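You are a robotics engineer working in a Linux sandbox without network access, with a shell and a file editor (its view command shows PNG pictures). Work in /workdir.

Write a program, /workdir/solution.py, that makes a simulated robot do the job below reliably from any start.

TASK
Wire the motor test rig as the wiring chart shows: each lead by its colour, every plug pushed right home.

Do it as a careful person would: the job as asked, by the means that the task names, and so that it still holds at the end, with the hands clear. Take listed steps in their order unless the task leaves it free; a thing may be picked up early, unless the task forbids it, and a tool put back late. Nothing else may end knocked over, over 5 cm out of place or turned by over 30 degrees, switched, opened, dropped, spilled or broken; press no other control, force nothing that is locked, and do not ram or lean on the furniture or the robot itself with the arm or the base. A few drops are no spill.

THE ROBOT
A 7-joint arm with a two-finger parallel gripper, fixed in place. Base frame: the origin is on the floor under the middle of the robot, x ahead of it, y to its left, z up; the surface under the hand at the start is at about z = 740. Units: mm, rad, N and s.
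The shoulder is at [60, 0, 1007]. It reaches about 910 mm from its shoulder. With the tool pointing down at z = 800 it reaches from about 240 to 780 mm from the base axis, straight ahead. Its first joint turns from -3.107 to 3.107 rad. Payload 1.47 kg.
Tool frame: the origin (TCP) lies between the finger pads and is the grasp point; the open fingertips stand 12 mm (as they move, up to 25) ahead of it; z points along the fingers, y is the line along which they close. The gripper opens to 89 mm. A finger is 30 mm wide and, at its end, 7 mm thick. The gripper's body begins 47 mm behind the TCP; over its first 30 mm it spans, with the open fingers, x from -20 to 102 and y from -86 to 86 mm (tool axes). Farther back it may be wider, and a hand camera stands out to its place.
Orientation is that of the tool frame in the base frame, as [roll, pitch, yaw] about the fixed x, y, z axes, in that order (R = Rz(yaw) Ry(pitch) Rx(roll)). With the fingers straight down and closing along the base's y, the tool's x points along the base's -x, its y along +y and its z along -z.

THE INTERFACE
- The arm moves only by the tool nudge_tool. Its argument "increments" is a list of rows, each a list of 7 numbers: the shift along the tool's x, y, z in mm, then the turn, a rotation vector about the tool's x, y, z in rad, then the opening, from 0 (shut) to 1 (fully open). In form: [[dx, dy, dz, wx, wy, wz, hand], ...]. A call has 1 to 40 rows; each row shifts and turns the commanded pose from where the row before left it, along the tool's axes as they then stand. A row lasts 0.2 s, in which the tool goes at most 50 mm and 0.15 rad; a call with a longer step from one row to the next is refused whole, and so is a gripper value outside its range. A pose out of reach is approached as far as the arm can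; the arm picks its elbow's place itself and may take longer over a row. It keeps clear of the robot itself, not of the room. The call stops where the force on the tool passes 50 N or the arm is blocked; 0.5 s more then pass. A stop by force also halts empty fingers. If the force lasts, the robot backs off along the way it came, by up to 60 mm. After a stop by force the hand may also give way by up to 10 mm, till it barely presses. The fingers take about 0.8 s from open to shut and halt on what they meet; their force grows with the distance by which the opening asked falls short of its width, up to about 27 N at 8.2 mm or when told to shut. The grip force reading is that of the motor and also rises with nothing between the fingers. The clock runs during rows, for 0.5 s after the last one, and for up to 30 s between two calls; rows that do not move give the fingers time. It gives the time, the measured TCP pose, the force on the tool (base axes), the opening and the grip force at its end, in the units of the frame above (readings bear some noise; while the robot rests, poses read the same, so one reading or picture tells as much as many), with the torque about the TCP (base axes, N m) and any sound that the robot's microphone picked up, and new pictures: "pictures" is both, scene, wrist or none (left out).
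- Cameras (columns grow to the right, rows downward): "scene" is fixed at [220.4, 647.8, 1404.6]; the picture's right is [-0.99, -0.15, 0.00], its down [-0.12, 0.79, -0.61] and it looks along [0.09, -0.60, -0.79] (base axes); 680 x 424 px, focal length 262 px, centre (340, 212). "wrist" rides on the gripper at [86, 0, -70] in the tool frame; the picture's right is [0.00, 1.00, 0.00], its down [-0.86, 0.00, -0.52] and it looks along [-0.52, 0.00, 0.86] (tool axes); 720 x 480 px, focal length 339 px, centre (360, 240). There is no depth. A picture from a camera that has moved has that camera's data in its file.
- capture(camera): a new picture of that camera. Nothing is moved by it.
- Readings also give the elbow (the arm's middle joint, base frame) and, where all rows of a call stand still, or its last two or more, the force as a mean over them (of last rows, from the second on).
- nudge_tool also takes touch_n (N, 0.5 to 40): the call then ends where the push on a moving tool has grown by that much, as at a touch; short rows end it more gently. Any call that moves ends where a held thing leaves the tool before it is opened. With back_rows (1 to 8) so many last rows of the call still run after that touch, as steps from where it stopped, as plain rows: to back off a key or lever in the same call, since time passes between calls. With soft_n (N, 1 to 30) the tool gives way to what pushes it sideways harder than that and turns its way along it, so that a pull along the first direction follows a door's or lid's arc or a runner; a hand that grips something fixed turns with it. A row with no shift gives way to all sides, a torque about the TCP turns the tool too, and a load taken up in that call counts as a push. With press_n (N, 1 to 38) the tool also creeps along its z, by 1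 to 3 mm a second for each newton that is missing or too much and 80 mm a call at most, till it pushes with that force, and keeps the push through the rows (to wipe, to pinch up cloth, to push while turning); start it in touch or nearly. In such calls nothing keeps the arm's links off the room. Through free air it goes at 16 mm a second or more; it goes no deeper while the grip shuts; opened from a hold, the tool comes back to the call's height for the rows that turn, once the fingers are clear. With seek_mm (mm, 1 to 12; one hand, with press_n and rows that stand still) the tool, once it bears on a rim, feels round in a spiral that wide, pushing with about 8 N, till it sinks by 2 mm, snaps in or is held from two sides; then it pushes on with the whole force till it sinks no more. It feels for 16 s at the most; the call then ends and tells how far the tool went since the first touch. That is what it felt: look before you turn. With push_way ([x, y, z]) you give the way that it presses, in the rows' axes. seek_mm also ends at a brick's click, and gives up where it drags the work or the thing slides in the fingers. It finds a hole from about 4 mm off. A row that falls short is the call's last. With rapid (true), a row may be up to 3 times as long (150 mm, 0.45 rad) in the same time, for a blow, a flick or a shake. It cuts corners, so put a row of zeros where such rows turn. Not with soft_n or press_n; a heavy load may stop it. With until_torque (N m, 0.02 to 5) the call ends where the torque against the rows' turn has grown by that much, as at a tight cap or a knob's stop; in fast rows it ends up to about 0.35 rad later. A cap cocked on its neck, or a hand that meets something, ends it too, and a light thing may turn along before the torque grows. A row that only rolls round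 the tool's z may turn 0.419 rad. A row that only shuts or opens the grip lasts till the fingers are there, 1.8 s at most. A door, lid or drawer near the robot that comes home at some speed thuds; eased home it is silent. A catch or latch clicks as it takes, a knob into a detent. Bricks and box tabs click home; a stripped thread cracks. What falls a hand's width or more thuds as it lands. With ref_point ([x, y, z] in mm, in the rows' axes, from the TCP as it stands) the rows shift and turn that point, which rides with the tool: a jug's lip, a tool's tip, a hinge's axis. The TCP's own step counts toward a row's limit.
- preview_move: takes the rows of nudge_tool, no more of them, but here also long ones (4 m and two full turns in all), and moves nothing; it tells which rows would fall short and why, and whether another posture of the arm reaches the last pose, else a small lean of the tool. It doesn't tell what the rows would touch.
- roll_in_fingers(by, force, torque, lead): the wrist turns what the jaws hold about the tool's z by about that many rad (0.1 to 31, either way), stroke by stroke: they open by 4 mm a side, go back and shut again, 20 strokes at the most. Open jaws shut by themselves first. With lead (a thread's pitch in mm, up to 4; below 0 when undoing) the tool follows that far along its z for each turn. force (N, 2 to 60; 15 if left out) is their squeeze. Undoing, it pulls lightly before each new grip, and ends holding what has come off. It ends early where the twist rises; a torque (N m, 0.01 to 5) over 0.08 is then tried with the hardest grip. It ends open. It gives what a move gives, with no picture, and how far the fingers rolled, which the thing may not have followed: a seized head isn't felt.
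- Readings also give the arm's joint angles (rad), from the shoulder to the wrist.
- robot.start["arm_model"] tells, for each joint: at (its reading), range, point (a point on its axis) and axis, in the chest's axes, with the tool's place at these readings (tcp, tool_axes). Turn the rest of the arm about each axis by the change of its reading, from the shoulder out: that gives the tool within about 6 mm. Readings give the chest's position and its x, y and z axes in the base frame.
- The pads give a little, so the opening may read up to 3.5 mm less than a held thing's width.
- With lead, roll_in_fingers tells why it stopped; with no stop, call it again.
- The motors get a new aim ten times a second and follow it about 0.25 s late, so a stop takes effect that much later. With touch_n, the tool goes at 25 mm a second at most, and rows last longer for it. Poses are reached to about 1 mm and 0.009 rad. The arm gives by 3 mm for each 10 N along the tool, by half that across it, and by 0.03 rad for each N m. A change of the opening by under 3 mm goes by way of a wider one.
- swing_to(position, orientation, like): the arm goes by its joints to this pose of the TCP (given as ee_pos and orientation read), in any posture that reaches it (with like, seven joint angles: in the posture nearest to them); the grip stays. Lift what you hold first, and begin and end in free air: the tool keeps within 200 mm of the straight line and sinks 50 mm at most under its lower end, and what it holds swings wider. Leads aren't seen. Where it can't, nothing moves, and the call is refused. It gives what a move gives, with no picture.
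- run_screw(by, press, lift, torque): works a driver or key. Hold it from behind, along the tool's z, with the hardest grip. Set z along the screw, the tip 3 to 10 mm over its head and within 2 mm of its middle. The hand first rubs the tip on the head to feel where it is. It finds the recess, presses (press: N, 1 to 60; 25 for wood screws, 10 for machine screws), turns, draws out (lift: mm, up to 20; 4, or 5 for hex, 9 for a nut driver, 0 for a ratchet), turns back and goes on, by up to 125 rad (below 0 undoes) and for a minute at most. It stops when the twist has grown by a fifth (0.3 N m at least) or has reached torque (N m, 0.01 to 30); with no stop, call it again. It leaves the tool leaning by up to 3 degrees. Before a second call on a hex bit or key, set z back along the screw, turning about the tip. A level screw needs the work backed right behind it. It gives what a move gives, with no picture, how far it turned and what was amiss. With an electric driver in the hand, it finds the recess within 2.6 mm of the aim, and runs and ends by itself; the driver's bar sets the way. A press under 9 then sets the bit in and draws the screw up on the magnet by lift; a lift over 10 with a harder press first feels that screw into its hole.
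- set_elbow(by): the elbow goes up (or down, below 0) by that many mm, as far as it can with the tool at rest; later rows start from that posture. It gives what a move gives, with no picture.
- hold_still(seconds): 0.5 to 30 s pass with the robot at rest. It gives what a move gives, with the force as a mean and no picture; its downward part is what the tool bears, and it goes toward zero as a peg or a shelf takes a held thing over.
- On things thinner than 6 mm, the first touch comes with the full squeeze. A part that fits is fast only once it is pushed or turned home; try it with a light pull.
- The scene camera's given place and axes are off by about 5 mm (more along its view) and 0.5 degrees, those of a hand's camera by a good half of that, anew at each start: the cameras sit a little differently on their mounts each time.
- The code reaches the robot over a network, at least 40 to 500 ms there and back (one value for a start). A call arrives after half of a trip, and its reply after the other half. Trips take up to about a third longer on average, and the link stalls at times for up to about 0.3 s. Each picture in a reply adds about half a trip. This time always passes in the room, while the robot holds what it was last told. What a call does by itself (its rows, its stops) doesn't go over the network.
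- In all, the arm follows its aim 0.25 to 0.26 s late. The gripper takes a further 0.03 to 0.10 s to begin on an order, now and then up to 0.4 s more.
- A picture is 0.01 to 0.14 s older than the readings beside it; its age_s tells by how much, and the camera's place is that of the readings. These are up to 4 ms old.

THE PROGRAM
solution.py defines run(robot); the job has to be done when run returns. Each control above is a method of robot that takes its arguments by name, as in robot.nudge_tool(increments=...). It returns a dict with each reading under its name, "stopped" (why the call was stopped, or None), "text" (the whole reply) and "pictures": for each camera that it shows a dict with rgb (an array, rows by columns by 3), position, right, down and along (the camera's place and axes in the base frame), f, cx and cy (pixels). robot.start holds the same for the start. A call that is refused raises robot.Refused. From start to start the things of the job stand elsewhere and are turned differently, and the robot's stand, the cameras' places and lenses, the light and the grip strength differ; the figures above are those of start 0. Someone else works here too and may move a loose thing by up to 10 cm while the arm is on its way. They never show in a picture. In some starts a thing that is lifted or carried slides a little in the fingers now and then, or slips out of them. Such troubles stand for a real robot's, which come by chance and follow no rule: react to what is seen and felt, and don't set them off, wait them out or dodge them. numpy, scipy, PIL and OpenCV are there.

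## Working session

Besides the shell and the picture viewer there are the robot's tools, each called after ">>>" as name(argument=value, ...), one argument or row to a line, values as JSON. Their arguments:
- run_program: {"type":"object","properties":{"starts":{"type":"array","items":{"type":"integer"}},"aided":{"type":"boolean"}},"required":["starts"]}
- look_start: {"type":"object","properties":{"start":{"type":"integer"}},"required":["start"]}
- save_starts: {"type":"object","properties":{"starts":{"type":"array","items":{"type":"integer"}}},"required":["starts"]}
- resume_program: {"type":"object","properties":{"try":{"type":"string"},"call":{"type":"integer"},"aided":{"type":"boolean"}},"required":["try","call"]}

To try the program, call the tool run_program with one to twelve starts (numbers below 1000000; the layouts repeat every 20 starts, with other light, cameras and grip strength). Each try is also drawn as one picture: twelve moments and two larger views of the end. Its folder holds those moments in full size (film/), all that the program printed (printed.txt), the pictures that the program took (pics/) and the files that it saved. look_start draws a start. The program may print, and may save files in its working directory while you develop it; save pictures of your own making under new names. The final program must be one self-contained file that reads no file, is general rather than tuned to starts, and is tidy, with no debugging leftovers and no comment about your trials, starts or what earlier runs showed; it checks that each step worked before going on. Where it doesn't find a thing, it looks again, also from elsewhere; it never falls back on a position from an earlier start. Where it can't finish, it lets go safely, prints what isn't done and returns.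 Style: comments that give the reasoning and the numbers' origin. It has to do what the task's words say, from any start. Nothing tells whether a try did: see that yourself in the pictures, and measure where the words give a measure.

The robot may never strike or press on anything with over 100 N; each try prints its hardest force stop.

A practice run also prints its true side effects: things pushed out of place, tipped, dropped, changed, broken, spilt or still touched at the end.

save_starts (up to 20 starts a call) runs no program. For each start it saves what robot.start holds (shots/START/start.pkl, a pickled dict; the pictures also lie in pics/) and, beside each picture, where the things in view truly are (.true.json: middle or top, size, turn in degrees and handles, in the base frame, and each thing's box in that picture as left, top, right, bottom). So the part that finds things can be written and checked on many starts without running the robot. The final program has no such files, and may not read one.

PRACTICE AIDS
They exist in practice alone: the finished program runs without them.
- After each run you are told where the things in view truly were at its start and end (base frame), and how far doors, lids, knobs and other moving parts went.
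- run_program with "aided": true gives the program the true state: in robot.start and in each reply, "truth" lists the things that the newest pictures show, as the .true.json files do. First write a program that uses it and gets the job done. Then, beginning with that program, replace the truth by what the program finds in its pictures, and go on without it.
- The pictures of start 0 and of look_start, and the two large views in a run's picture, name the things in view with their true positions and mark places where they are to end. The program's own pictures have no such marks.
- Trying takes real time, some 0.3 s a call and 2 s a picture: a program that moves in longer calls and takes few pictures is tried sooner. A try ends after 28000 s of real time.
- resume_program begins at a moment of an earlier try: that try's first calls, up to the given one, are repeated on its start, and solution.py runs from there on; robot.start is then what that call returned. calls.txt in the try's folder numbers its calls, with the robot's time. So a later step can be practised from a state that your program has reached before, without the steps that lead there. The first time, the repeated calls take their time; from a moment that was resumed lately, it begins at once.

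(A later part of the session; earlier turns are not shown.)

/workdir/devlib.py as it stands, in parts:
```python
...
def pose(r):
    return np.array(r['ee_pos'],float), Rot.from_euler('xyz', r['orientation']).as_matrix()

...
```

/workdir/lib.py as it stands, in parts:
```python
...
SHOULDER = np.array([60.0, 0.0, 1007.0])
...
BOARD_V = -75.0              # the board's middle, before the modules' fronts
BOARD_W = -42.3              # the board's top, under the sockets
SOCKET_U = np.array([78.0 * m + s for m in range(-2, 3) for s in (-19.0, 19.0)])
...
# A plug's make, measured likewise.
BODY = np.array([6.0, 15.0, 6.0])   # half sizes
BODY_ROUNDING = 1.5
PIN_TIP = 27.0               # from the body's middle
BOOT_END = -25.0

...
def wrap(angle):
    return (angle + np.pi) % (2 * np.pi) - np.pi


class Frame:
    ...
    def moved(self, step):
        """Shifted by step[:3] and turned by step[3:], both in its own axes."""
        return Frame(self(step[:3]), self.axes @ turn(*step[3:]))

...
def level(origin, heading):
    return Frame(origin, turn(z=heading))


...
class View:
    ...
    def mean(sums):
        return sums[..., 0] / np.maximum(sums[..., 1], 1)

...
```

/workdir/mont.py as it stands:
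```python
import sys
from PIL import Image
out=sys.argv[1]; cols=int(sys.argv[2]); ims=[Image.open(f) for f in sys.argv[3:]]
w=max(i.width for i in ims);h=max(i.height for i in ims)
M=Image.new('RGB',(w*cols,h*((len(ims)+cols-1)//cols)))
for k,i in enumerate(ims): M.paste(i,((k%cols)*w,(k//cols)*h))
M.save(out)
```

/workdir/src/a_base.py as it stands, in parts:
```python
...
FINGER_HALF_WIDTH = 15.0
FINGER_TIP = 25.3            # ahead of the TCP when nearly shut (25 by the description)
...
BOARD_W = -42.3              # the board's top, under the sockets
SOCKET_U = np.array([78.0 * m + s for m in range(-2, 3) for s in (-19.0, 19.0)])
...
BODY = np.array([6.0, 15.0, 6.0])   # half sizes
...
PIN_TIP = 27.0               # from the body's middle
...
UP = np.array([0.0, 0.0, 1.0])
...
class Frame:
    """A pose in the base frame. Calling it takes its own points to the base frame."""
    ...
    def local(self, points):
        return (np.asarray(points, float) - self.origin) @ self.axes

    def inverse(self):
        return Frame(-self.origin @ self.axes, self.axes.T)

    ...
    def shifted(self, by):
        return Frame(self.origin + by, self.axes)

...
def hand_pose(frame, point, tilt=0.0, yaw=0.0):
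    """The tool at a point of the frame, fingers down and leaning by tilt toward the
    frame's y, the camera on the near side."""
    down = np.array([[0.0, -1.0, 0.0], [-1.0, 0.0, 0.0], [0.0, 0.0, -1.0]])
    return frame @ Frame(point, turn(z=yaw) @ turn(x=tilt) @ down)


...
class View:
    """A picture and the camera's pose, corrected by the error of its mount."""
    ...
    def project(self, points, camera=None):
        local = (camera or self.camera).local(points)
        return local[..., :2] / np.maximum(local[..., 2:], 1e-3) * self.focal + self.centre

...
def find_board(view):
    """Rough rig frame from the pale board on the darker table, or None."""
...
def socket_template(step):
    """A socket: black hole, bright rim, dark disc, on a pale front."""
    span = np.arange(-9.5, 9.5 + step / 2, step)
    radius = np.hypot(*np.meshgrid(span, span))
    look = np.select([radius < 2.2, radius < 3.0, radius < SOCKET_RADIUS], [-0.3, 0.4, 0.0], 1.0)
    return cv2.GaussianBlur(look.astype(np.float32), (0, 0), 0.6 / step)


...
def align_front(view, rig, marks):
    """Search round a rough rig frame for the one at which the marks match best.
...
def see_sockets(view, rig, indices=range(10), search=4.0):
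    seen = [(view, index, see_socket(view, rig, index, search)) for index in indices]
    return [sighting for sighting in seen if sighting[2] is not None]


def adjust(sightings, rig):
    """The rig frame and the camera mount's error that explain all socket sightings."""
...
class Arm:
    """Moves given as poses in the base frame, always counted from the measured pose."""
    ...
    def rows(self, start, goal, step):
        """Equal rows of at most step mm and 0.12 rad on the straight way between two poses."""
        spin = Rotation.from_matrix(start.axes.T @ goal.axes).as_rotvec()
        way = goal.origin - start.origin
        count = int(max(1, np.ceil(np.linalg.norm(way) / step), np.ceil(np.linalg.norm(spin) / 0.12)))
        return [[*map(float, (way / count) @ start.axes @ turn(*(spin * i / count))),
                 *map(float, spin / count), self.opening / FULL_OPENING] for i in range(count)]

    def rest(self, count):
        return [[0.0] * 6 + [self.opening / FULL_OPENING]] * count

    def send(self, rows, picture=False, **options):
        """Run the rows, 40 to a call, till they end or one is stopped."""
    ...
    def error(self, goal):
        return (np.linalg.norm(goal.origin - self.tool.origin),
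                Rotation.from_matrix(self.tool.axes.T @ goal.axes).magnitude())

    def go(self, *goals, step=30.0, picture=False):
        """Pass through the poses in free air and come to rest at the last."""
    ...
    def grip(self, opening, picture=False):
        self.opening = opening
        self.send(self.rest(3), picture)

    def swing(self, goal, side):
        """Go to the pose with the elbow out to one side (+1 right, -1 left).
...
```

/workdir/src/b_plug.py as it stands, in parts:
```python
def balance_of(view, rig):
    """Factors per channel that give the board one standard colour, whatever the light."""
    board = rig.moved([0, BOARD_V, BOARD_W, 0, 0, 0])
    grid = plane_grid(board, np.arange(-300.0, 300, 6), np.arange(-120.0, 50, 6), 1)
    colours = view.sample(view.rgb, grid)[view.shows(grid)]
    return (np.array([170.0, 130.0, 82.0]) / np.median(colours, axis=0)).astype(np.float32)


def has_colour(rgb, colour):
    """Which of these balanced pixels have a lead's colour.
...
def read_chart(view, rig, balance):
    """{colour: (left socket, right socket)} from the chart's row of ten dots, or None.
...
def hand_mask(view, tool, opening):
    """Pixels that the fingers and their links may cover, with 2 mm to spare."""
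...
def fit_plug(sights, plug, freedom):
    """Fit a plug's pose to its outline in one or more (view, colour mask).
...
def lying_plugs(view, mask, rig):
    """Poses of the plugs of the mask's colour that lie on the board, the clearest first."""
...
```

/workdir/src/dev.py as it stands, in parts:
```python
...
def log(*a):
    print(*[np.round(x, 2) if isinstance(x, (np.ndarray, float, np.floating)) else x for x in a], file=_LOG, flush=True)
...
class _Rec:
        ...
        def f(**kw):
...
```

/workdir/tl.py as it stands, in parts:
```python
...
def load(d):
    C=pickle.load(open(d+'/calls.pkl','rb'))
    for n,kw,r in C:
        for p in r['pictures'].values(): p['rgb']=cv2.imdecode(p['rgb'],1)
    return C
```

View /tmp/m.png

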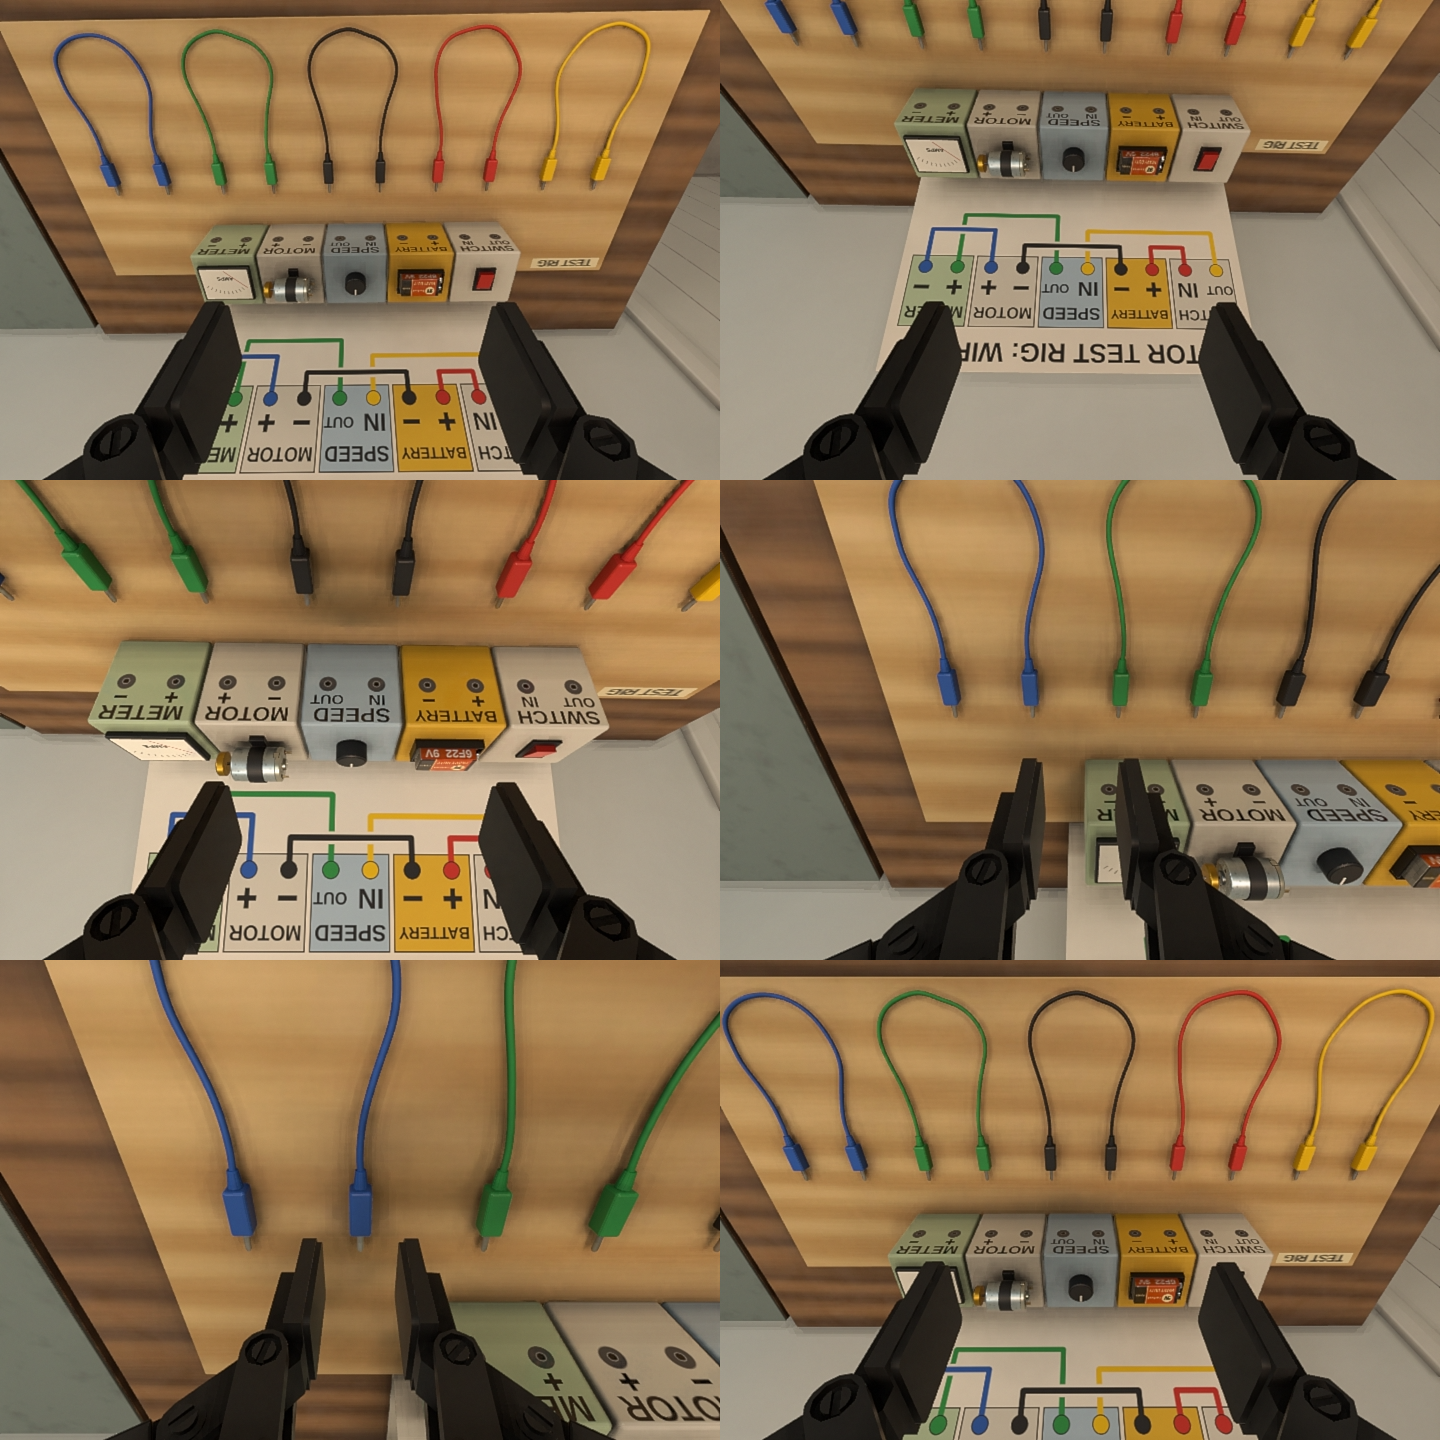

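```bash
cd /workdir && python3 mont.py /tmp/m.png 2 runs/004_start0/pics/014_wrist.png runs/004_start0/pics/016_wrist.png runs/004_start0/pics/019_wrist.png runs/004_start0/pics/024_wrist.png runs/004_start0/pics/030_wrist.png runs/004_start0/pics/034_wrist.png; cat runs/004_start0/printed.txt | cut -c1-200 | tail -32
```

```text
    black test plug [ 59.3  54.9 794. ] -45.0 90 [788.0, 800.0]
move [392.5 395.3 816.2] err [-0.9 -1.9 -0.3] [0.002 0.006 0.002] F [-3.5, -6.1, 2.5] w 11.9 None [0.909, 0.356, -0.04, 2.046, 0.016, 0.745, -3.063]
[ 58.7  52.  815.9] [-5.06, -8.05, 3.34] [-0.1, 0.05, -0.04] []
    black test plug [-31.3   1.1 758. ] -39.0 90 [752.0, 764.0]
    black test plug [ 58.5  57.  794. ] -45.0 90 [788.0, 800.0]
move [393.9 396.7 816.2] err [-1.4 -2.8 -0.4] [0.002 0.006 0.002] F [-4.4, -6.7, 3.9] w 11.9 None [0.909, 0.36, -0.04, 2.04, 0.016, 0.747, -3.065]
[ 59.   53.  815.8] [-4.22, -6.64, 3.07] [-0.08, 0.07, -0.06] []
    black test plug [-31.3   1.1 758. ] -39.0 90 [752.0, 764.0]
    black test plug [ 58.5  58.4 794. ] -45.0 90 [788.0, 800.0]
time: 41.2
ee_pos: [392.5, 393.9, 815.8]
orientation: [-3.138, -0.003, -2.358]
contact_force: [-4.4, -6.7, 3.9]
mean force: [-4.22, -6.64, 3.07]
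torque: [-0.08, 0.07, -0.06]
gripper_width: 11.9
grip_force: 27.5
joint angles: [0.909, 0.36, -0.04, 2.04, 0.016, 0.747, -3.065]
elbow: [154.5, 119.4, 1263.3]
joints allow a turn about the tool's z of: [6.283, 0.0]
chest position: [-0.2, -0.2, 1007.0]
chest axes: [[1.0, 0.0, 0.0001], [0.0, 1.0, 0.0002], [-0.0001, -0.0002, 1.0]]
heard: snap
move [393.9 396.7 816.2] err [-1.4 -2.8 -0.3] [0.002 0.006 0.002] F [0.1, -0.2, -0.2] w 22.1 None [0.909, 0.36, -0.038, 2.04, 0.014, 0.747, -3.063]
    black test plug [-31.3   1.1 758. ] -39.0 90 [752.0, 764.0]
    black test plug [ 58.5  58.4 794. ] -45.0 90 [788.0, 800.0]
move [393.9 396.7 856.2] err [-0.4  1.   0.2] [-0.005  0.001  0.002] F [0.2, 0.1, 0.5] w 22.1 None [0.897, 0.293, -0.028, 2.004, 0.014, 0.843, -3.063]
    black test plug [-31.3   1.1 758. ] -38.0 90 [752.0, 764.0]
    black test plug [ 58.5  58.4 794. ] -45.0 90 [788.0, 800.0]
move [313.3 398.1 900. ] err [0.5 0.5 1.7] [-0.001 -0.004  0.002] F [0.1, 0.4, 0.4] w 88.8 None [0.965, 0.082, 0.038, 2.143, -0.005, 0.911, -2.916]
    black test plug [-31.3   1.1 758. ] -38.0 90 [752.0, 764.0]
    black test plug [ 58.5  58.4 794. ] -45.0 90 [788.0, 800.0]
```

View /tmp/m.png

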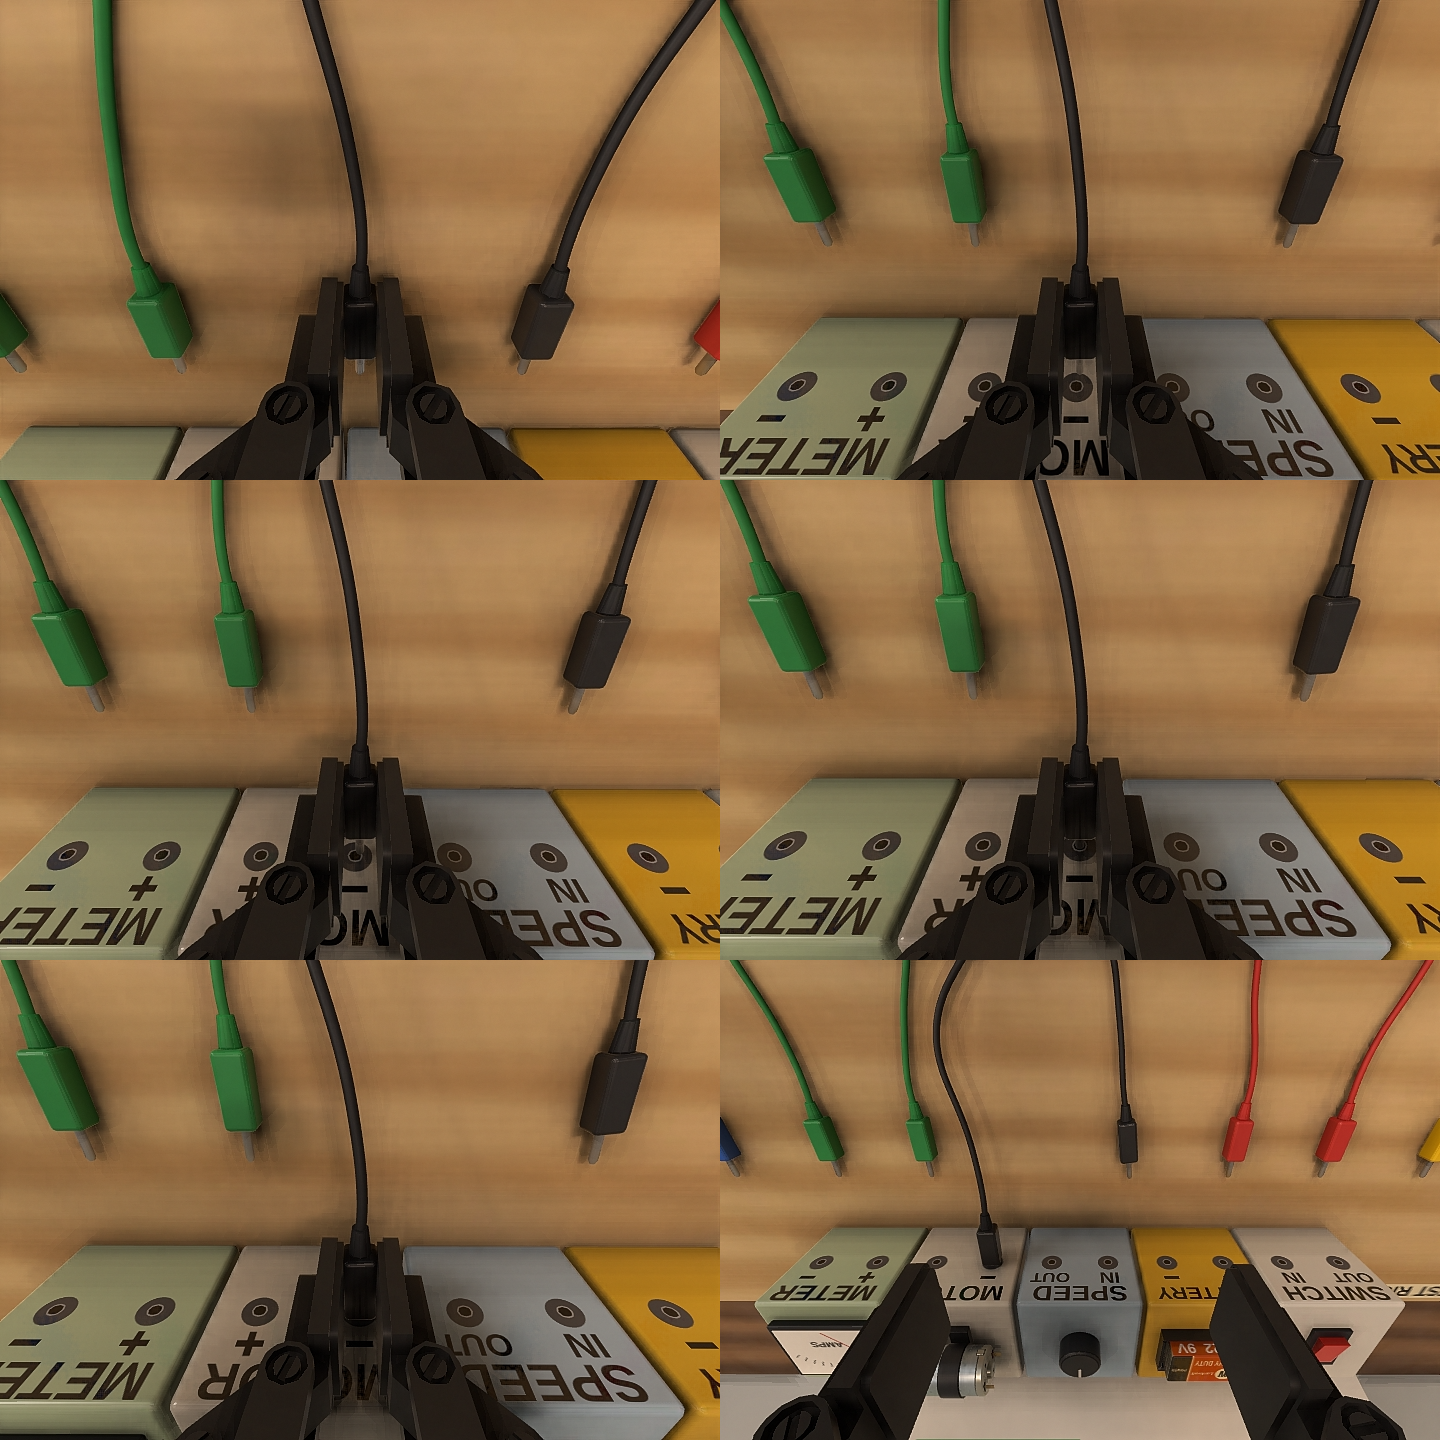

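```bash
cd /workdir && sed -i 's/^BOARD_W = -42.3 /BOARD_W = -42.0 /; s/^BODY = np.array(\[6.0, 15.0, 6.0\])/BODY = np.array([6.0, 14.0, 6.0])/; s/^PIN_TIP = 27.0/PIN_TIP = 28.0/; s/^BOOT_END = -25.0/BOOT_END = -24.0/' src/a_base.py && cat src/a_base.py src/b_plug.py > lib.py && cat > an8.py <<'E'
from lib import *
import json,pickle
np.set_printoptions(suppress=True,linewidth=200,precision=2)
for s in range(20):
    T=json.load(open(f'shots/{s}/pics/000_scene.true.json'))['things']
    r=[t for t in T if t['name']=='motor test rig'][0]
    h=np.radians(r['yaw']); f=level([*r['centre'][:2],794],h)
    if f.axes[:,1]@(f.origin-SHOULDER)<0: f=level(f.origin,h+np.pi)
    rig=f.moved([0,75,0,0,0,0])
    out=[]
    for p in [(-302,-80),(-175,-20),(0,-20),(175,-20),(302,-80)]:
        q=rig([*p,0])-SHOULDER
        out.append((int(np.hypot(*q[:2])),round(float(wrap(rig.heading+np.pi/2-np.arctan2(q[1],q[0]))),2)))
    print(s,r['yaw'],out, 'near',int(np.hypot(*(rig([0,-170,0])-SHOULDER)[:2])))
st=pickle.load(open('shots/2/start.pkl','rb'))
M=st['arm_model'];print(M.keys() if isinstance(M,dict) else M)
E
python3 an8.py; grep -n "def fk" -A22 *.py | head -50
```

```text
0 -45.0 [(606, -0.73), (582, -0.5), (522, -0.2), (517, 0.14), (494, 0.42)] near 376Traceback (most recent call last):
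  File "/workdir/an8.py", line 6, in <module>
    r=[t for t in T if t['name']=='motor test rig'][0]
      ~~~~~~~~~~~~~~~~~~~~~~~~~~~~~~~~~~~~~~~~~~~~~^^^
IndexError: list index out of range
```

```bash
cd /workdir && cat > an8.py <<'E'
from lib import *
import json,pickle
np.set_printoptions(suppress=True,linewidth=200,precision=2)
for s in range(20):
    T=json.load(open(f'shots/{s}/pics/000_scene.true.json'))['things']
    P=[t for t in T if t['name']=='black test plug']
    if len(P)<2: print(s,[t['name'] for t in T]);continue
    c=np.mean([p['centre'] for p in P],0)
    h=np.radians(P[0]['yaw']); f=level([*c[:2],794],h)
    if f.axes[:,1]@(f.origin-SHOULDER)<0: f=level(f.origin,h+np.pi)
    rig=f.moved([0,72,0,0,0,0])
    out=[]
    for p in [(-302,-80),(-175,-20),(0,-20),(175,-20),(302,-80)]:
        q=rig([*p,0])-SHOULDER
        out.append((int(np.hypot(*q[:2])),round(float(wrap(rig.heading+np.pi/2-np.arctan2(q[1],q[0]))),2)))
    print(s,P[0]['yaw'],out, 'near',int(np.hypot(*(rig([0,-170,0])-SHOULDER)[:2])))
st=pickle.load(open('shots/2/start.pkl','rb'))
M=st['arm_model'];print(M)
E
python3 an8.py
```

```text
0 -45.0 [(606, -0.73), (582, -0.5), (522, -0.2), (517, 0.14), (494, 0.42)] near 376
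1 -45.0 [(615, -0.75), (587, -0.52), (522, -0.23), (511, 0.11), (484, 0.39)] near 378
2 -45.0 [(698, -0.53), (700, -0.33), (664, -0.08), (673, 0.18), (651, 0.39)] near 514
3 -45.0 [(505, -0.52), (514, -0.24), (502, 0.1), (549, 0.43), (565, 0.68)] near 353
4 -46.0 [(659, -0.59), (653, -0.37), (611, -0.11), (618, 0.18), (597, 0.41)] near 462
5 -46.0 [(650, -0.58), (646, -0.36), (606, -0.09), (615, 0.2), (597, 0.43)] near 457
6 -45.0 [(553, -0.45), (569, -0.21), (560, 0.11), (604, 0.4), (614, 0.63)] near 411
7 -44.0 [(661, -0.44), (675, -0.24), (657, 0.03), (684, 0.29), (677, 0.49)] near 507
8 -45.0 [(695, -0.55), (695, -0.34), (657, -0.09), (664, 0.18), (642, 0.39)] near 508
9 -44.0 [(628, -0.32), (659, -0.11), (663, 0.15), (712, 0.4), (720, 0.6)] near 516
10 -90.0 [(503, -0.71), (485, -0.43), (442, -0.06), (466, 0.33), (471, 0.63)] near 293
11 -45.0 [(656, -0.57), (653, -0.36), (614, -0.09), (624, 0.2), (606, 0.42)] near 465
12 -45.0 [(556, -0.65), (544, -0.4), (503, -0.07), (521, 0.27), (516, 0.54)] near 354
13 -45.0 [(574, -0.66), (560, -0.42), (514, -0.1), (526, 0.24), (516, 0.5)] near 366
14 -45.0 [(606, -0.73), (582, -0.5), (522, -0.2), (517, 0.14), (494, 0.42)] near 376
15 -46.0 [(608, -0.76), (579, -0.53), (513, -0.23), (503, 0.11), (477, 0.4)] near 369
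16 -45.0 [(659, -0.44), (675, -0.23), (658, 0.03), (686, 0.29), (679, 0.5)] near 508
17 -45.0 [(630, -0.5), (637, -0.28), (612, -0.0), (636, 0.27), (628, 0.5)] near 462
18 -45.0 [(614, -0.61), (606, -0.38), (564, -0.09), (575, 0.21), (561, 0.46)] near 415
19 -45.0 [(614, -0.61), (606, -0.38), (564, -0.09), (575, 0.21), (561, 0.46)] near 415
{'at': [0.89815, 0.06388, 0.01361, 1.5961, -0.00087, 1.48161, -2.22983], 'range': [[-3.05433, 3.05433], [-2.02458, 2.05949], [-3.05433, 3.05433], [-0.05236, 3.15905], [-3.05433, 3.05433], [-1.65806, 3.10669], [-3.05433, 3.05433]], 'point': [[60.0, 0.0, 0.0], [60.0, 0.0, 0.0], [71.6, 14.6, 292.4], [103.7, 56.0, 289.1], [316.9, 331.1, 335.8], [316.9, 331.1, 335.8], [363.5, 391.2, 238.8]], 'axis': [[0.0, 0.0, 1.0], [-0.7821, 0.6231, 0.0], [0.0397, 0.0499, 0.998], [-0.7905, 0.6124, 0.0009], [0.6099, 0.7874, -0.089], [-0.7906, 0.6124, -0.0001], [0.0001, 0.0, -1.0]], 'slides': [False, False, False, False, False, False, False], 'tcp': [363.5, 391.2, 89.0], 'tool_axes': [[-1.0, 0.0001, -0.0001], [0.0001, 1.0, 0.0], [0.0001, 0.0, -1.0]]}
```

```bash
cd /workdir && cat > src/c_main.py <<'E'


# ---------------------------------------------------------------- the job

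NARROW = 28.0
LYING_W = BOARD_W + BODY[2]


def psi(pose):
    """The tool's heading, counted from the line from the shoulder."""
    ahead = -pose.axes[:, 0]
    return wrap(np.arctan2(ahead[1], ahead[0]) - np.arctan2(*(pose.origin - SHOULDER)[1::-1]))


def tilt_for(*points):
    far = max(np.hypot(*(point - SHOULDER)[:2]) for point in points)
    return float(np.clip((far - 670) / 247, 0, 0.35))


def grasp_of(plug, tilt):
    ahead = BODY[1] - 4.5 - FINGER_TIP * np.sin(tilt) - FINGER_HALF_WIDTH * np.cos(tilt)
    above = -BODY[2] + 1.8 + FINGER_TIP * np.cos(tilt) + FINGER_HALF_WIDTH * np.sin(tilt)
    return hand_pose(plug, [0, ahead, above], tilt)


class Job:
    def __init__(self, robot):
        self.robot = robot
        self.arm = Arm(robot)
        self.mount = np.zeros(6)
        self.filled = set()

    def view(self):
        return View(self.arm.reply['pictures']['wrist'], self.mount)

    def look(self, *poses):
        self.arm.go(*poses, picture=True)
        return self.view()

    def mask(self, view, colour):
        mask = has_colour(view.rgb * self.balance, colour) & ~hand_mask(view, self.arm.tool, self.arm.width)
        return mask.astype(np.float32)

    def survey(self):
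        arm = self.arm
        rig = find_board(View(self.robot.start['pictures']['scene']))
        goal = hand_pose(rig, [0, -130, 290])
        side = 1 if psi(goal) < 0 else -1
        arm.swing(goal, side)
        view = self.look(goal)
        rig = find_board(view)
        self.balance = balance_of(view, rig)
        chart_view = self.look(hand_pose(rig, [0, -100, 320], 0.35))
        view = self.look(hand_pose(rig, [0, -110, 130], 0.55))
        rig, score = align_front(view, rig, [(socket_template(1.0), u, 0) for u in SOCKET_U])
        sightings = see_sockets(view, rig, search=5)
        for point, tilt, yaw in [([0, -75, 70], 0.35, 0), ([0, -90, 70], 0, 0),
                                 ([-50 * side, -80, 90], 0.2, -0.7 * side), ([40 * side, -80, 90], 0.3, 0.25 * side)]:
            sightings += see_sockets(self.look(hand_pose(rig, point, tilt, yaw)), rig, search=6)
        self.rig, self.mount, rms = adjust(sightings, rig)
        log('rig', self.rig.origin, np.degrees(self.rig.heading), 'mount', self.mount[:3], self.mount[3:] * 1000, rms, len(sightings))
        self.chart = read_chart(chart_view, self.rig, self.balance)
        log(self.chart)
        arm.grip(NARROW)

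    def truth(self, colour, what):
        for t in REC.truth or []:
            if t['name'] == colour + ' test plug':
                log('    truth', what, self.rig.local(t['centre']), round(t['yaw'] - np.degrees(self.rig.heading)), t['tilt'],
                    'tool', self.arm.tool.local(t['centre']))

    def settle(self, goal, tolerance=0.4):
        for _ in range(4):
            if self.arm.error(goal)[0] < tolerance:
                break
            self.arm.go(goal)

    def wire(self, colour, socket, near_u):
        arm, rig = self.arm, self.rig
        over = hand_pose(rig, [near_u, -100, 130])
        side = 1 if psi(over) + psi(hand_pose(rig, [SOCKET_U[socket], -20, 0])) < 0 else -1
        if side != arm.side:
            here = rig.local(arm.tool.origin)
            arm.go(hand_pose(rig, [np.clip(here[0], -100, 100), -130, 200]))
            arm.swing(hand_pose(rig, [np.clip(near_u, -100, 100), -130, 200]), side)
        view = self.look(over)
        wide = (view, self.mask(view, colour))
        plugs = lying_plugs(*wide, rig)
        plugs = [p for p in plugs if rig.local(p.origin)[1] < -45]
        log('plugs', colour, [(np.round(rig.local(p.origin), 1), round(np.degrees(wrap(p.heading - rig.heading)))) for p in plugs])
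        self.truth(colour, 'wide')
        plug = min(plugs[:2 - len(self.filled & set(self.chart[colour]))], key=lambda p: abs(rig.local(p.origin)[0]))
        tilt = tilt_for(plug.origin, rig([SOCKET_U[socket], -20, 0]))
        view = self.look(grasp_of(plug, tilt).shifted(55 * UP))
        close = (view, self.mask(view, colour))
        plug2, quality = fit_plug([wide, close], plug, [3, 3, 2, 0.1, 0.1, 0.2])
        plug, quality2 = fit_plug([close], plug, [3, 3, 0, 0, 0, 0.2])
        log('close', rig.local(plug.origin), np.degrees(wrap(plug.heading - rig.heading)), quality2, 'both', rig.local(plug2.origin), quality, plug2.axes[2])
        self.truth(colour, 'close')
        grasp = grasp_of(plug, tilt)
        arm.go(grasp.shifted(15 * UP), step=15)
        arm.send(arm.rows(arm.tool, grasp, 4) + arm.rest(2), touch_n=10)
        log('grasp err', grasp.local(arm.tool.origin))
        arm.grip(0, picture=True)
        held = arm.tool.inverse() @ plug
        held = Frame(held.origin * [1, 0, 1], hand_pose(level([0, 0, 0], 0), [0, 0, 0], tilt).axes.T)
        log('held', held.origin, 'centre', held([0, 2, 0]))
        self.truth(colour, 'closed')
        to_tool = held.inverse()
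        u = SOCKET_U[socket]

        def at(u, tip_v, w):
            return rig.moved([u, tip_v - PIN_TIP, w, 0, 0, 0]) @ to_tool

        here = rig.local(plug.origin)
        arm.go(arm.tool.shifted(70 * UP), at(u, -25, 34), at(u, -12, 0), step=15, picture=True)
        self.truth(colour, 'before')
        view = self.view()
        seen = see_sockets(view, rig, [i for i in range(10) if i not in self.filled], 3)
        log('sockets', [(i, np.round(px - view.project(rig([SOCKET_U[i], 0, 0])), 1)) for _, i, px in seen])
        arm.go(at(u, -3, 0), step=5)
        self.settle(at(u, -3, 0))
        log('aim', rig.local((arm.tool @ held)([0, PIN_TIP, 0])) - [u, 0, 0])
        arm.send(arm.rows(arm.tool, at(u, 6, 0), 1.5) + arm.rest(2), touch_n=10)
        tip = rig.local((arm.tool @ held)([0, PIN_TIP, 0])) - [u, 0, 0]
        log('in', tip, arm.force @ rig.axes)
        if tip[1] > 2:
            arm.send(arm.rows(arm.tool, arm.tool.shifted(rig.axes[:, 1] * (15.5 - tip[1])), 1.5) + arm.rest(2), touch_n=14, picture=True)
            tip = rig.local((arm.tool @ held)([0, PIN_TIP, 0])) - [u, 0, 0]
            log('home', tip, arm.force @ rig.axes, arm.reply.get('heard'))
            self.truth(colour, 'home')
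        else:
            print('rim', colour, socket)
            arm.go(at(u, -30, 0), picture=True)
        arm.grip(24)
        arm.go(arm.tool.shifted(60 * UP), step=15)
        arm.opening = NARROW
        self.filled.add(socket)

    def run(self):
        self.survey()
        lead_u = dict(yellow=-270, red=-135, black=0, green=135, blue=270)
        for colour in ('black', 'red', 'yellow', 'green', 'blue'):
            for socket in sorted(self.chart[colour], key=lambda s: abs(SOCKET_U[s] - lead_u[colour])):
                try:
                    self.wire(colour, socket, lead_u[colour])
                except (Trouble, ValueError) as trouble:
                    print(colour, socket, trouble)
                    log(_tb.format_exc())
                    self.arm.grip(NARROW)
                    self.arm.go(self.arm.tool.shifted(60 * UP))
        self.look(hand_pose(self.rig, [0, -130, 160], 0.2))


def run(robot):
    Job(robot).run()
E
cat src/a_base.py src/b_plug.py src/c_main.py src/dev.py > solution.py; python3 -c "import ast;ast.parse(open('solution.py').read())"
```

```text
(no output)
```

>>> run_program(
  starts=[0,9],
  aided=true,
)

```text
start 0: the program ran to its end; ended at 74 s after 32 calls; force stops 0; side effects: none; picture: runs/009_start0/film.png
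truly, at the start (base frame, mm): red test lead middle [150.0, 425.0, 755.0]; red test plug middle [195.0, 516.0, 758.0], turned -45.0 degrees; red test plug middle [240.0, 471.0, 758.0], turned -45.0 degrees; yellow test lead middle [54.0, 521.0, 755.0]; yellow test plug middle [100.0, 612.0, 758.0], turned -45.0 degrees; yellow test plug middle [145.0, 566.0, 758.0], turned -45.0 degrees; green test lead middle [340.0, 234.0, 755.0]; green test plug middle [386.0, 325.0, 758.0], turned -45.0 degrees; green test plug middle [431.0, 280.0, 758.0], turned -45.0 degrees; blue test lead middle [436.0, 139.0, 755.0]; blue test plug middle [482.0, 230.0, 758.0], turned -45.0 degrees; blue test plug middle [527.0, 185.0, 758.0], turned -45.0 degrees; black test lead middle [245.0, 330.0, 755.0]; black test plug middle [291.0, 421.0, 758.0], turned -45.0 degrees; black test plug middle [336.0, 375.0, 758.0], turned -45.0 degrees; motor test rig middle [311.0, 396.0, 801.0], turned -45.0 degrees
truly, at the end (base frame, mm): red test lead middle [159.0, 403.0, 755.0]; red test plug middle [207.0, 492.0, 758.0], turned -48.0 degrees; red test plug middle [252.0, 446.0, 758.0], turned -49.0 degrees; yellow test lead middle [66.0, 496.0, 755.0]; yellow test plug middle [112.0, 588.0, 758.0], turned -45.0 degrees; yellow test plug middle [157.0, 542.0, 758.0], turned -46.0 degrees; green test lead middle [352.0, 211.0, 755.0]; green test plug middle [398.0, 301.0, 758.0], turned -47.0 degrees; green test plug middle [444.0, 256.0, 758.0], turned -47.0 degrees; blue test lead middle [449.0, 116.0, 755.0]; blue test plug middle [493.0, 208.0, 758.0], turned -46.0 degrees; black test lead middle [307.0, 347.0, 787.0]; black test plug middle [306.0, 408.0, 758.0], turned -161.0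 degrees; black test plug middle [326.0, 453.0, 794.0], turned -43.0 degrees; motor test rig middle [325.0, 368.0, 801.0], turned -45.0 degrees; wiring chart middle [463.0, 576.0, 887.0], turned -45.0 degrees
black 6 the arm fell short of a pose
CRASH ~~~~~^^
  File "solution.py", line 685, in run
    self.arm.go(self.arm.tool.shifted(60 * UP))
    ~~~~~~~~~~~^^^^^^^^^^^^^^^^^^^^^^^^^^^^^^^^
  File "solution.py", line 318, in go
    raise Trouble(reply['stopped'] or 'the arm fell short of a pose')
<run_path>.Trouble: the arm fell short of a pose

start 9: the program ran to its end; ended at 84 s after 32 calls; force stops 1, the hardest at 50 N; side effects: none; picture: runs/009_start9/film.png
truly, at the start (base frame, mm): red test lead middle [389.0, 389.0, 755.0]; red test plug middle [434.0, 480.0, 758.0], turned -44.0 degrees; red test plug middle [479.0, 435.0, 758.0], turned -44.0 degrees; yellow test lead middle [293.0, 483.0, 755.0]; yellow test plug middle [383.0, 530.0, 758.0], turned -44.0 degrees; green test lead middle [582.0, 200.0, 755.0]; green test plug middle [627.0, 291.0, 758.0], turned -44.0 degrees; green test plug middle [672.0, 246.0, 758.0], turned -44.0 degrees; blue test lead middle [679.0, 105.0, 755.0]; blue test plug middle [723.0, 197.0, 758.0], turned -44.0 degrees; blue test plug middle [769.0, 152.0, 758.0], turned -44.0 degrees; black test lead middle [485.0, 294.0, 755.0]; black test plug middle [530.0, 386.0, 758.0], turned -44.0 degrees; black test plug middle [576.0, 341.0, 758.0], turned -44.0 degrees
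truly, at the end (base frame, mm): red test lead middle [400.0, 372.0, 755.0]; red test plug middle [447.0, 461.0, 758.0], turned -46.0 degrees; red test plug middle [492.0, 416.0, 758.0], turned -47.0 degrees; yellow test lead middle [305.0, 465.0, 755.0]; green test lead middle [594.0, 181.0, 755.0]; green test plug middle [639.0, 272.0, 758.0], turned -46.0 degrees; green test plug middle [685.0, 227.0, 758.0], turned -45.0 degrees; blue test lead middle [692.0, 86.0, 755.0]; blue test plug middle [735.0, 178.0, 758.0], turned -45.0 degrees; black test lead middle [547.0, 316.0, 790.0]; black test plug middle [552.0, 374.0, 758.0], turned -170.0 degrees; black test plug middle [566.0, 424.0, 794.0], turned -43.0 degrees; motor test rig middle [566.0, 340.0, 801.0], turned -44.0 degrees; wiring chart middle [685.0, 558.0, 887.0], turned -45.0 degrees; leaflet middle [763.0, 331.0, 523.0], turned -45.0 degrees
black 6 the arm fell short of a pose
CRASH ~~~~~^^
  File "solution.py", line 685, in run
    self.arm.go(self.arm.tool.shifted(60 * UP))
    ~~~~~~~~~~~^^^^^^^^^^^^^^^^^^^^^^^^^^^^^^^^
  File "solution.py", line 318, in go
    raise Trouble(reply['stopped'] or 'the arm fell short of a pose')
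<run_path>.Trouble: the arm fell short of a pose
```

```bash
cd /workdir; cut -c1-220 runs/009_start0/log.txt | head -70
```

```text
# 1 swing t 5.1 0 [267.1, 352.0, 1084.4] F [0.3, -0.2, 0.1] w 88.9 q [-0.67  0.66  2.11  1.92 -0.55  1.6  -2.41]   
# 2 nudge t 6.3 3 [267.9, 352.0, 1084.1] F [0.19, 0.39, 0.26] w 88.9 q [-0.67  0.65  2.11  1.92 -0.55  1.6  -2.41] PIC  
# 3 nudge t 9.1 5 [296.8, 379.9, 1113.5] F [0.23, 0.22, 0.11] w 88.9 q [-0.82  0.72  2.27  2.04 -0.78  1.36 -2.31] PIC  
# 4 nudge t 11.6 9 [289.0, 372.5, 923.9] F [-0.21, 0.43, -0.23] w 88.9 q [-0.95  0.68  2.04  2.6  -1.34  0.75 -1.88] PIC  
# 5 nudge t 15.7 5 [309.5, 393.5, 864.7] F [-0.08, 0.12, -0.12] w 88.9 q [-0.57  0.6   1.6   2.42 -1.18  0.7  -2.06] PIC  
# 6 nudge t 17.4 5 [298.7, 382.4, 863.9] F [0.07, -0.11, -0.18] w 88.9 q [-0.38  0.71  1.52  2.21 -0.83  1.07 -2.31] PIC  
# 7 nudge t 20.0 9 [272.0, 425.2, 883.8] F [0.3, -0.02, 0.2] w 88.9 q [-0.18  0.42  1.43  2.2  -0.77  0.94 -1.52] PIC  
# 8 nudge t 22.7 10 [334.1, 361.9, 884.7] F [0.31, -0.45, -0.02] w 88.9 q [-0.75  0.76  1.71  2.42 -1.1   0.82 -2.51] PIC  
rig [364.12 449.27 794.13] -44.92 mount [-0.13 -0.27  3.98] [ 1.9   2.01 -3.8 ] 0.09 42
{'red': (1, 2), 'yellow': (0, 4), 'green': (5, 8), 'blue': (7, 9), 'black': (3, 6)}
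# 9 nudge t 25.9 3 [334.1, 361.9, 884.6] F [0.02, 0.12, -0.09] w 28.2 q [-0.75  0.76  1.71  2.42 -1.1   0.82 -2.51]   
# 10 nudge t 27.7 6 [293.8, 378.5, 923.1] F [0.09, -0.29, 0.2] w 28.2 q [-0.49  0.66  1.7   2.16 -0.71  1.19 -2.37] PIC  
plugs black [(array([ 31.9, -74.5, -36. ]), -1), (array([-32.2, -74.5, -36. ]), 1)]
    truth wide [-31.82 -71.65 -36.13] 0 90 tool [-28.67  31.82 165.04]
    truth wide [ 32.53 -72.45 -36.13] 0 90 tool [-28.08 -32.53 164.94]
# 11 nudge t 31.0 6 [329.6, 370.5, 835.4] F [-0.05, 0.15, -0.45] w 28.2 q [-0.36  0.72  1.4   2.2  -0.87  1.01 -2.36] PIC  
close [ 31.92 -74.81 -36.  ] 0.12 0.98 both [ 32.14 -73.67 -37.46] 0.99 [ 0.04 -0.03  1.  ]
    truth close [-31.82 -71.65 -36.13] 0 90 tool [-7.8  62.96 77.5 ]
    truth close [ 32.53 -72.45 -36.13] 0 90 tool [-7.72 -1.39 77.4 ]
# 12 nudge t 32.8 5 [329.7, 370.8, 794.2] F [0.24, 0.33, -0.31] w 28.2 q [-0.27  0.76  1.27  2.21 -0.96  0.93 -2.33]   
# 13 nudge t 34.6 6 [330.1, 369.2, 778.7] F [0.12, -0.17, -0.3] w 28.2 q [-0.24  0.78  1.23  2.21 -0.99  0.91 -2.31]   
grasp err [ 0.41 -0.52  0.53]
# 14 nudge t 36.1 3 [330.3, 369.3, 778.7] F [-0.84, -0.33, 1.94] w 12.2 q [-0.24  0.77  1.23  2.22 -1.    0.9  -2.31] PIC  
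held [-5.58  0.   20.6 ] centre [-7.58  0.   20.6 ]
    truth closed [-31.82 -71.65 -36.13] 0 90 tool [-9.11 64.31 20.65]
    truth closed [ 31.82 -71.74 -36.13] 1 89 tool [-8.65  0.68 20.75]
# 15 nudge t 40.2 17 [289.0, 458.7, 814.8] F [0.36, 0.06, -0.23] w 12.2 q [ 0.06  0.79  1.2   2.   -0.89  1.02 -2.23] PIC  
    truth before [-36.06 -71.64 -34.13] -2 90 tool [ 25.2  -23.68  54.89]
    truth before [-59.35 -38.38  -0.13] 0 89 tool [-7.99 -0.41 20.8 ]
sockets [(0, array([ 0.2, -0.2])), (1, array([ 0.2, -0.3])), (5, array([-0.2, -0.3])), (6, array([-0.2, -0.3]))]
# 16 nudge t 41.7 4 [297.4, 465.0, 814.7] F [0.09, 0.15, -0.17] w 12.2 q [ 0.08  0.81  1.18  1.95 -0.89  1.04 -2.26]   
# 17 nudge t 42.9 3 [296.7, 464.6, 814.8] F [-0.11, -0.16, -0.15] w 12.2 q [ 0.08  0.8   1.18  1.96 -0.89  1.03 -2.24]   
# 18 nudge t 44.1 3 [296.7, 465.3, 814.3] F [0.01, 0.07, -0.37] w 12.2 q [ 0.07  0.81  1.18  1.96 -0.89  1.02 -2.25]   
# 19 nudge t 45.3 3 [296.2, 464.5, 814.5] F [0.01, 0.25, -0.28] w 12.2 q [ 0.08  0.8   1.18  1.96 -0.89  1.03 -2.25]   
# 20 nudge t 46.5 3 [297.2, 466.1, 815.3] F [0.09, -0.1, -0.03] w 12.2 q [ 0.08  0.8   1.18  1.95 -0.89  1.03 -2.24]   
aim [-0.09 -1.71  0.63]
# 21 nudge t 48.7 8 [302.5, 470.9, 815.2] F [-1.17, -2.85, 0.81] w 12.2 q [ 0.1   0.82  1.17  1.92 -0.88  1.05 -2.26]   
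in [0.21 5.24 0.23] [ 1.18 -2.84  0.81]
# 22 nudge t 51.1 9 [308.0, 476.3, 815.3] F [-3.63, -8.03, 3.85] w 12.2 q [ 0.12  0.84  1.16  1.88 -0.88  1.06 -2.27] PIC snap 
home [ 0.29 12.91  0.27] [ 3.1  -8.25  3.85] snap
    truth home [-33.94 -72.35 -36.13] -9 90 tool [ 51.27 -25.02  57.78]
    truth home [-58.6  -12.21  -0.13] 0 89 tool [-8.46 -0.18 21.22]
# 23 nudge t 53.4 3 [308.0, 476.3, 815.3] F [0.01, -0.16, -0.09] w 23.9 q [ 0.12  0.83  1.16  1.88 -0.88  1.06 -2.27]   
# 24 nudge t 55.1 6 [310.5, 479.1, 873.9] F [0.02, -0.02, 0.35] w 23.9 q [ 0.07  0.76  1.25  1.84 -0.79  1.16 -2.33]   
# 25 nudge t 56.9 6 [294.8, 378.2, 924.4] F [-0.33, -0.64, 0.11] w 28.0 q [-0.5   0.62  1.7   2.16 -0.67  1.18 -2.4 ] PIC  
plugs black [(array([-34.4, -74.7, -36. ]), -8)]
    truth wide [-33.94 -72.35 -36.13] -9 90 tool [-27.95  35.14 166.21]
    truth wide [-58.6  -12.21  -0.13] 0 89 tool [-88.05  59.4  129.87]
# 26 nudge t 60.4 6 [282.2, 417.6, 835.9] F [0.1, 0.57, -0.46] w 28.0 q [-0.13  0.64  1.31  2.16 -0.78  0.96 -2.15] PIC  
close [-34.5  -74.61 -36.  ] -8.67 0.83 both [-34.6  -73.92 -37.06] 0.86 [-0.05 -0.02  1.  ]
    truth close [-33.94 -72.35 -36.13] -9 90 tool [-7.69 -0.43 77.94]
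    truth close [-58.6  -12.21  -0.13] 0 89 tool [-63.84  32.57  42.17]
# 27 nudge t 62.2 5 [282.5, 417.5, 793.0] F [0.6, 0.32, 1.55] w 28.0 q [-0.04  0.7   1.18  2.17 -0.87  0.88 -2.09]   
# 28 nudge t 64.0 6 [283.4, 419.7, 783.3] F [1.84, 2.22, 5.63] w 28.4 q [-0.01  0.71  1.14  2.16 -0.9   0.86 -2.08]   
grasp err [-1.94  1.26 -4.07]
# 29 nudge t 65.6 3 [283.4, 421.8, 790.1] F [1.68, 3.25, 5.65] w 5.2 q [-0.02  0.7   1.16  2.16 -0.89  0.87 -2.08] PIC  stopped in row 3: the held thing left the tool; the commanded pose is 
held [-1.8  -0.   31.99] centre [-3.8   0.   31.99]
    truth closed [-35.35 -68.11 -34.13] -9 90 tool [-8.13 -1.22 30.23]
    truth closed [-58.6  -12.21  -1.13] 1 92 tool [-60.34  30.41  -1.83]
# 30 nudge t 69.6 17 [364.6, 384.7, 821.8] F [-12.09, 10.8, 0.49] w 2.8 q [-0.24  0.74  1.25  2.09 -0.85  0.98 -2.48] PIC  
Traceback (most recent call last):
  File "solution.py", line 680, in run
    self.wire(colour, socket, lead_u[colour])
    ~~~~~~~~~^^^^^^^^^^^^^^^^^^^^^^^^^^^^^^^^
  File "solution.py", line 650, in wire
    arm.go(arm.tool.shifted(70 * UP), at(u, -25, 34), at(u, -12, 0), step=15, picture=True)
    ~~~~~~^^^^^^^^^^^^^^^^^^^^^^^^^^^^^^^^^^^^^^^^^^^^^^^^^^^^^^^^^^^^^^^^^^^^^^^^^^^^^^^^^
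  File "solution.py", line 318, in go
    raise Trouble(reply['stopped'] or 'the arm fell short of a pose')
<run_path>.Trouble: the arm fell short of a pose
```

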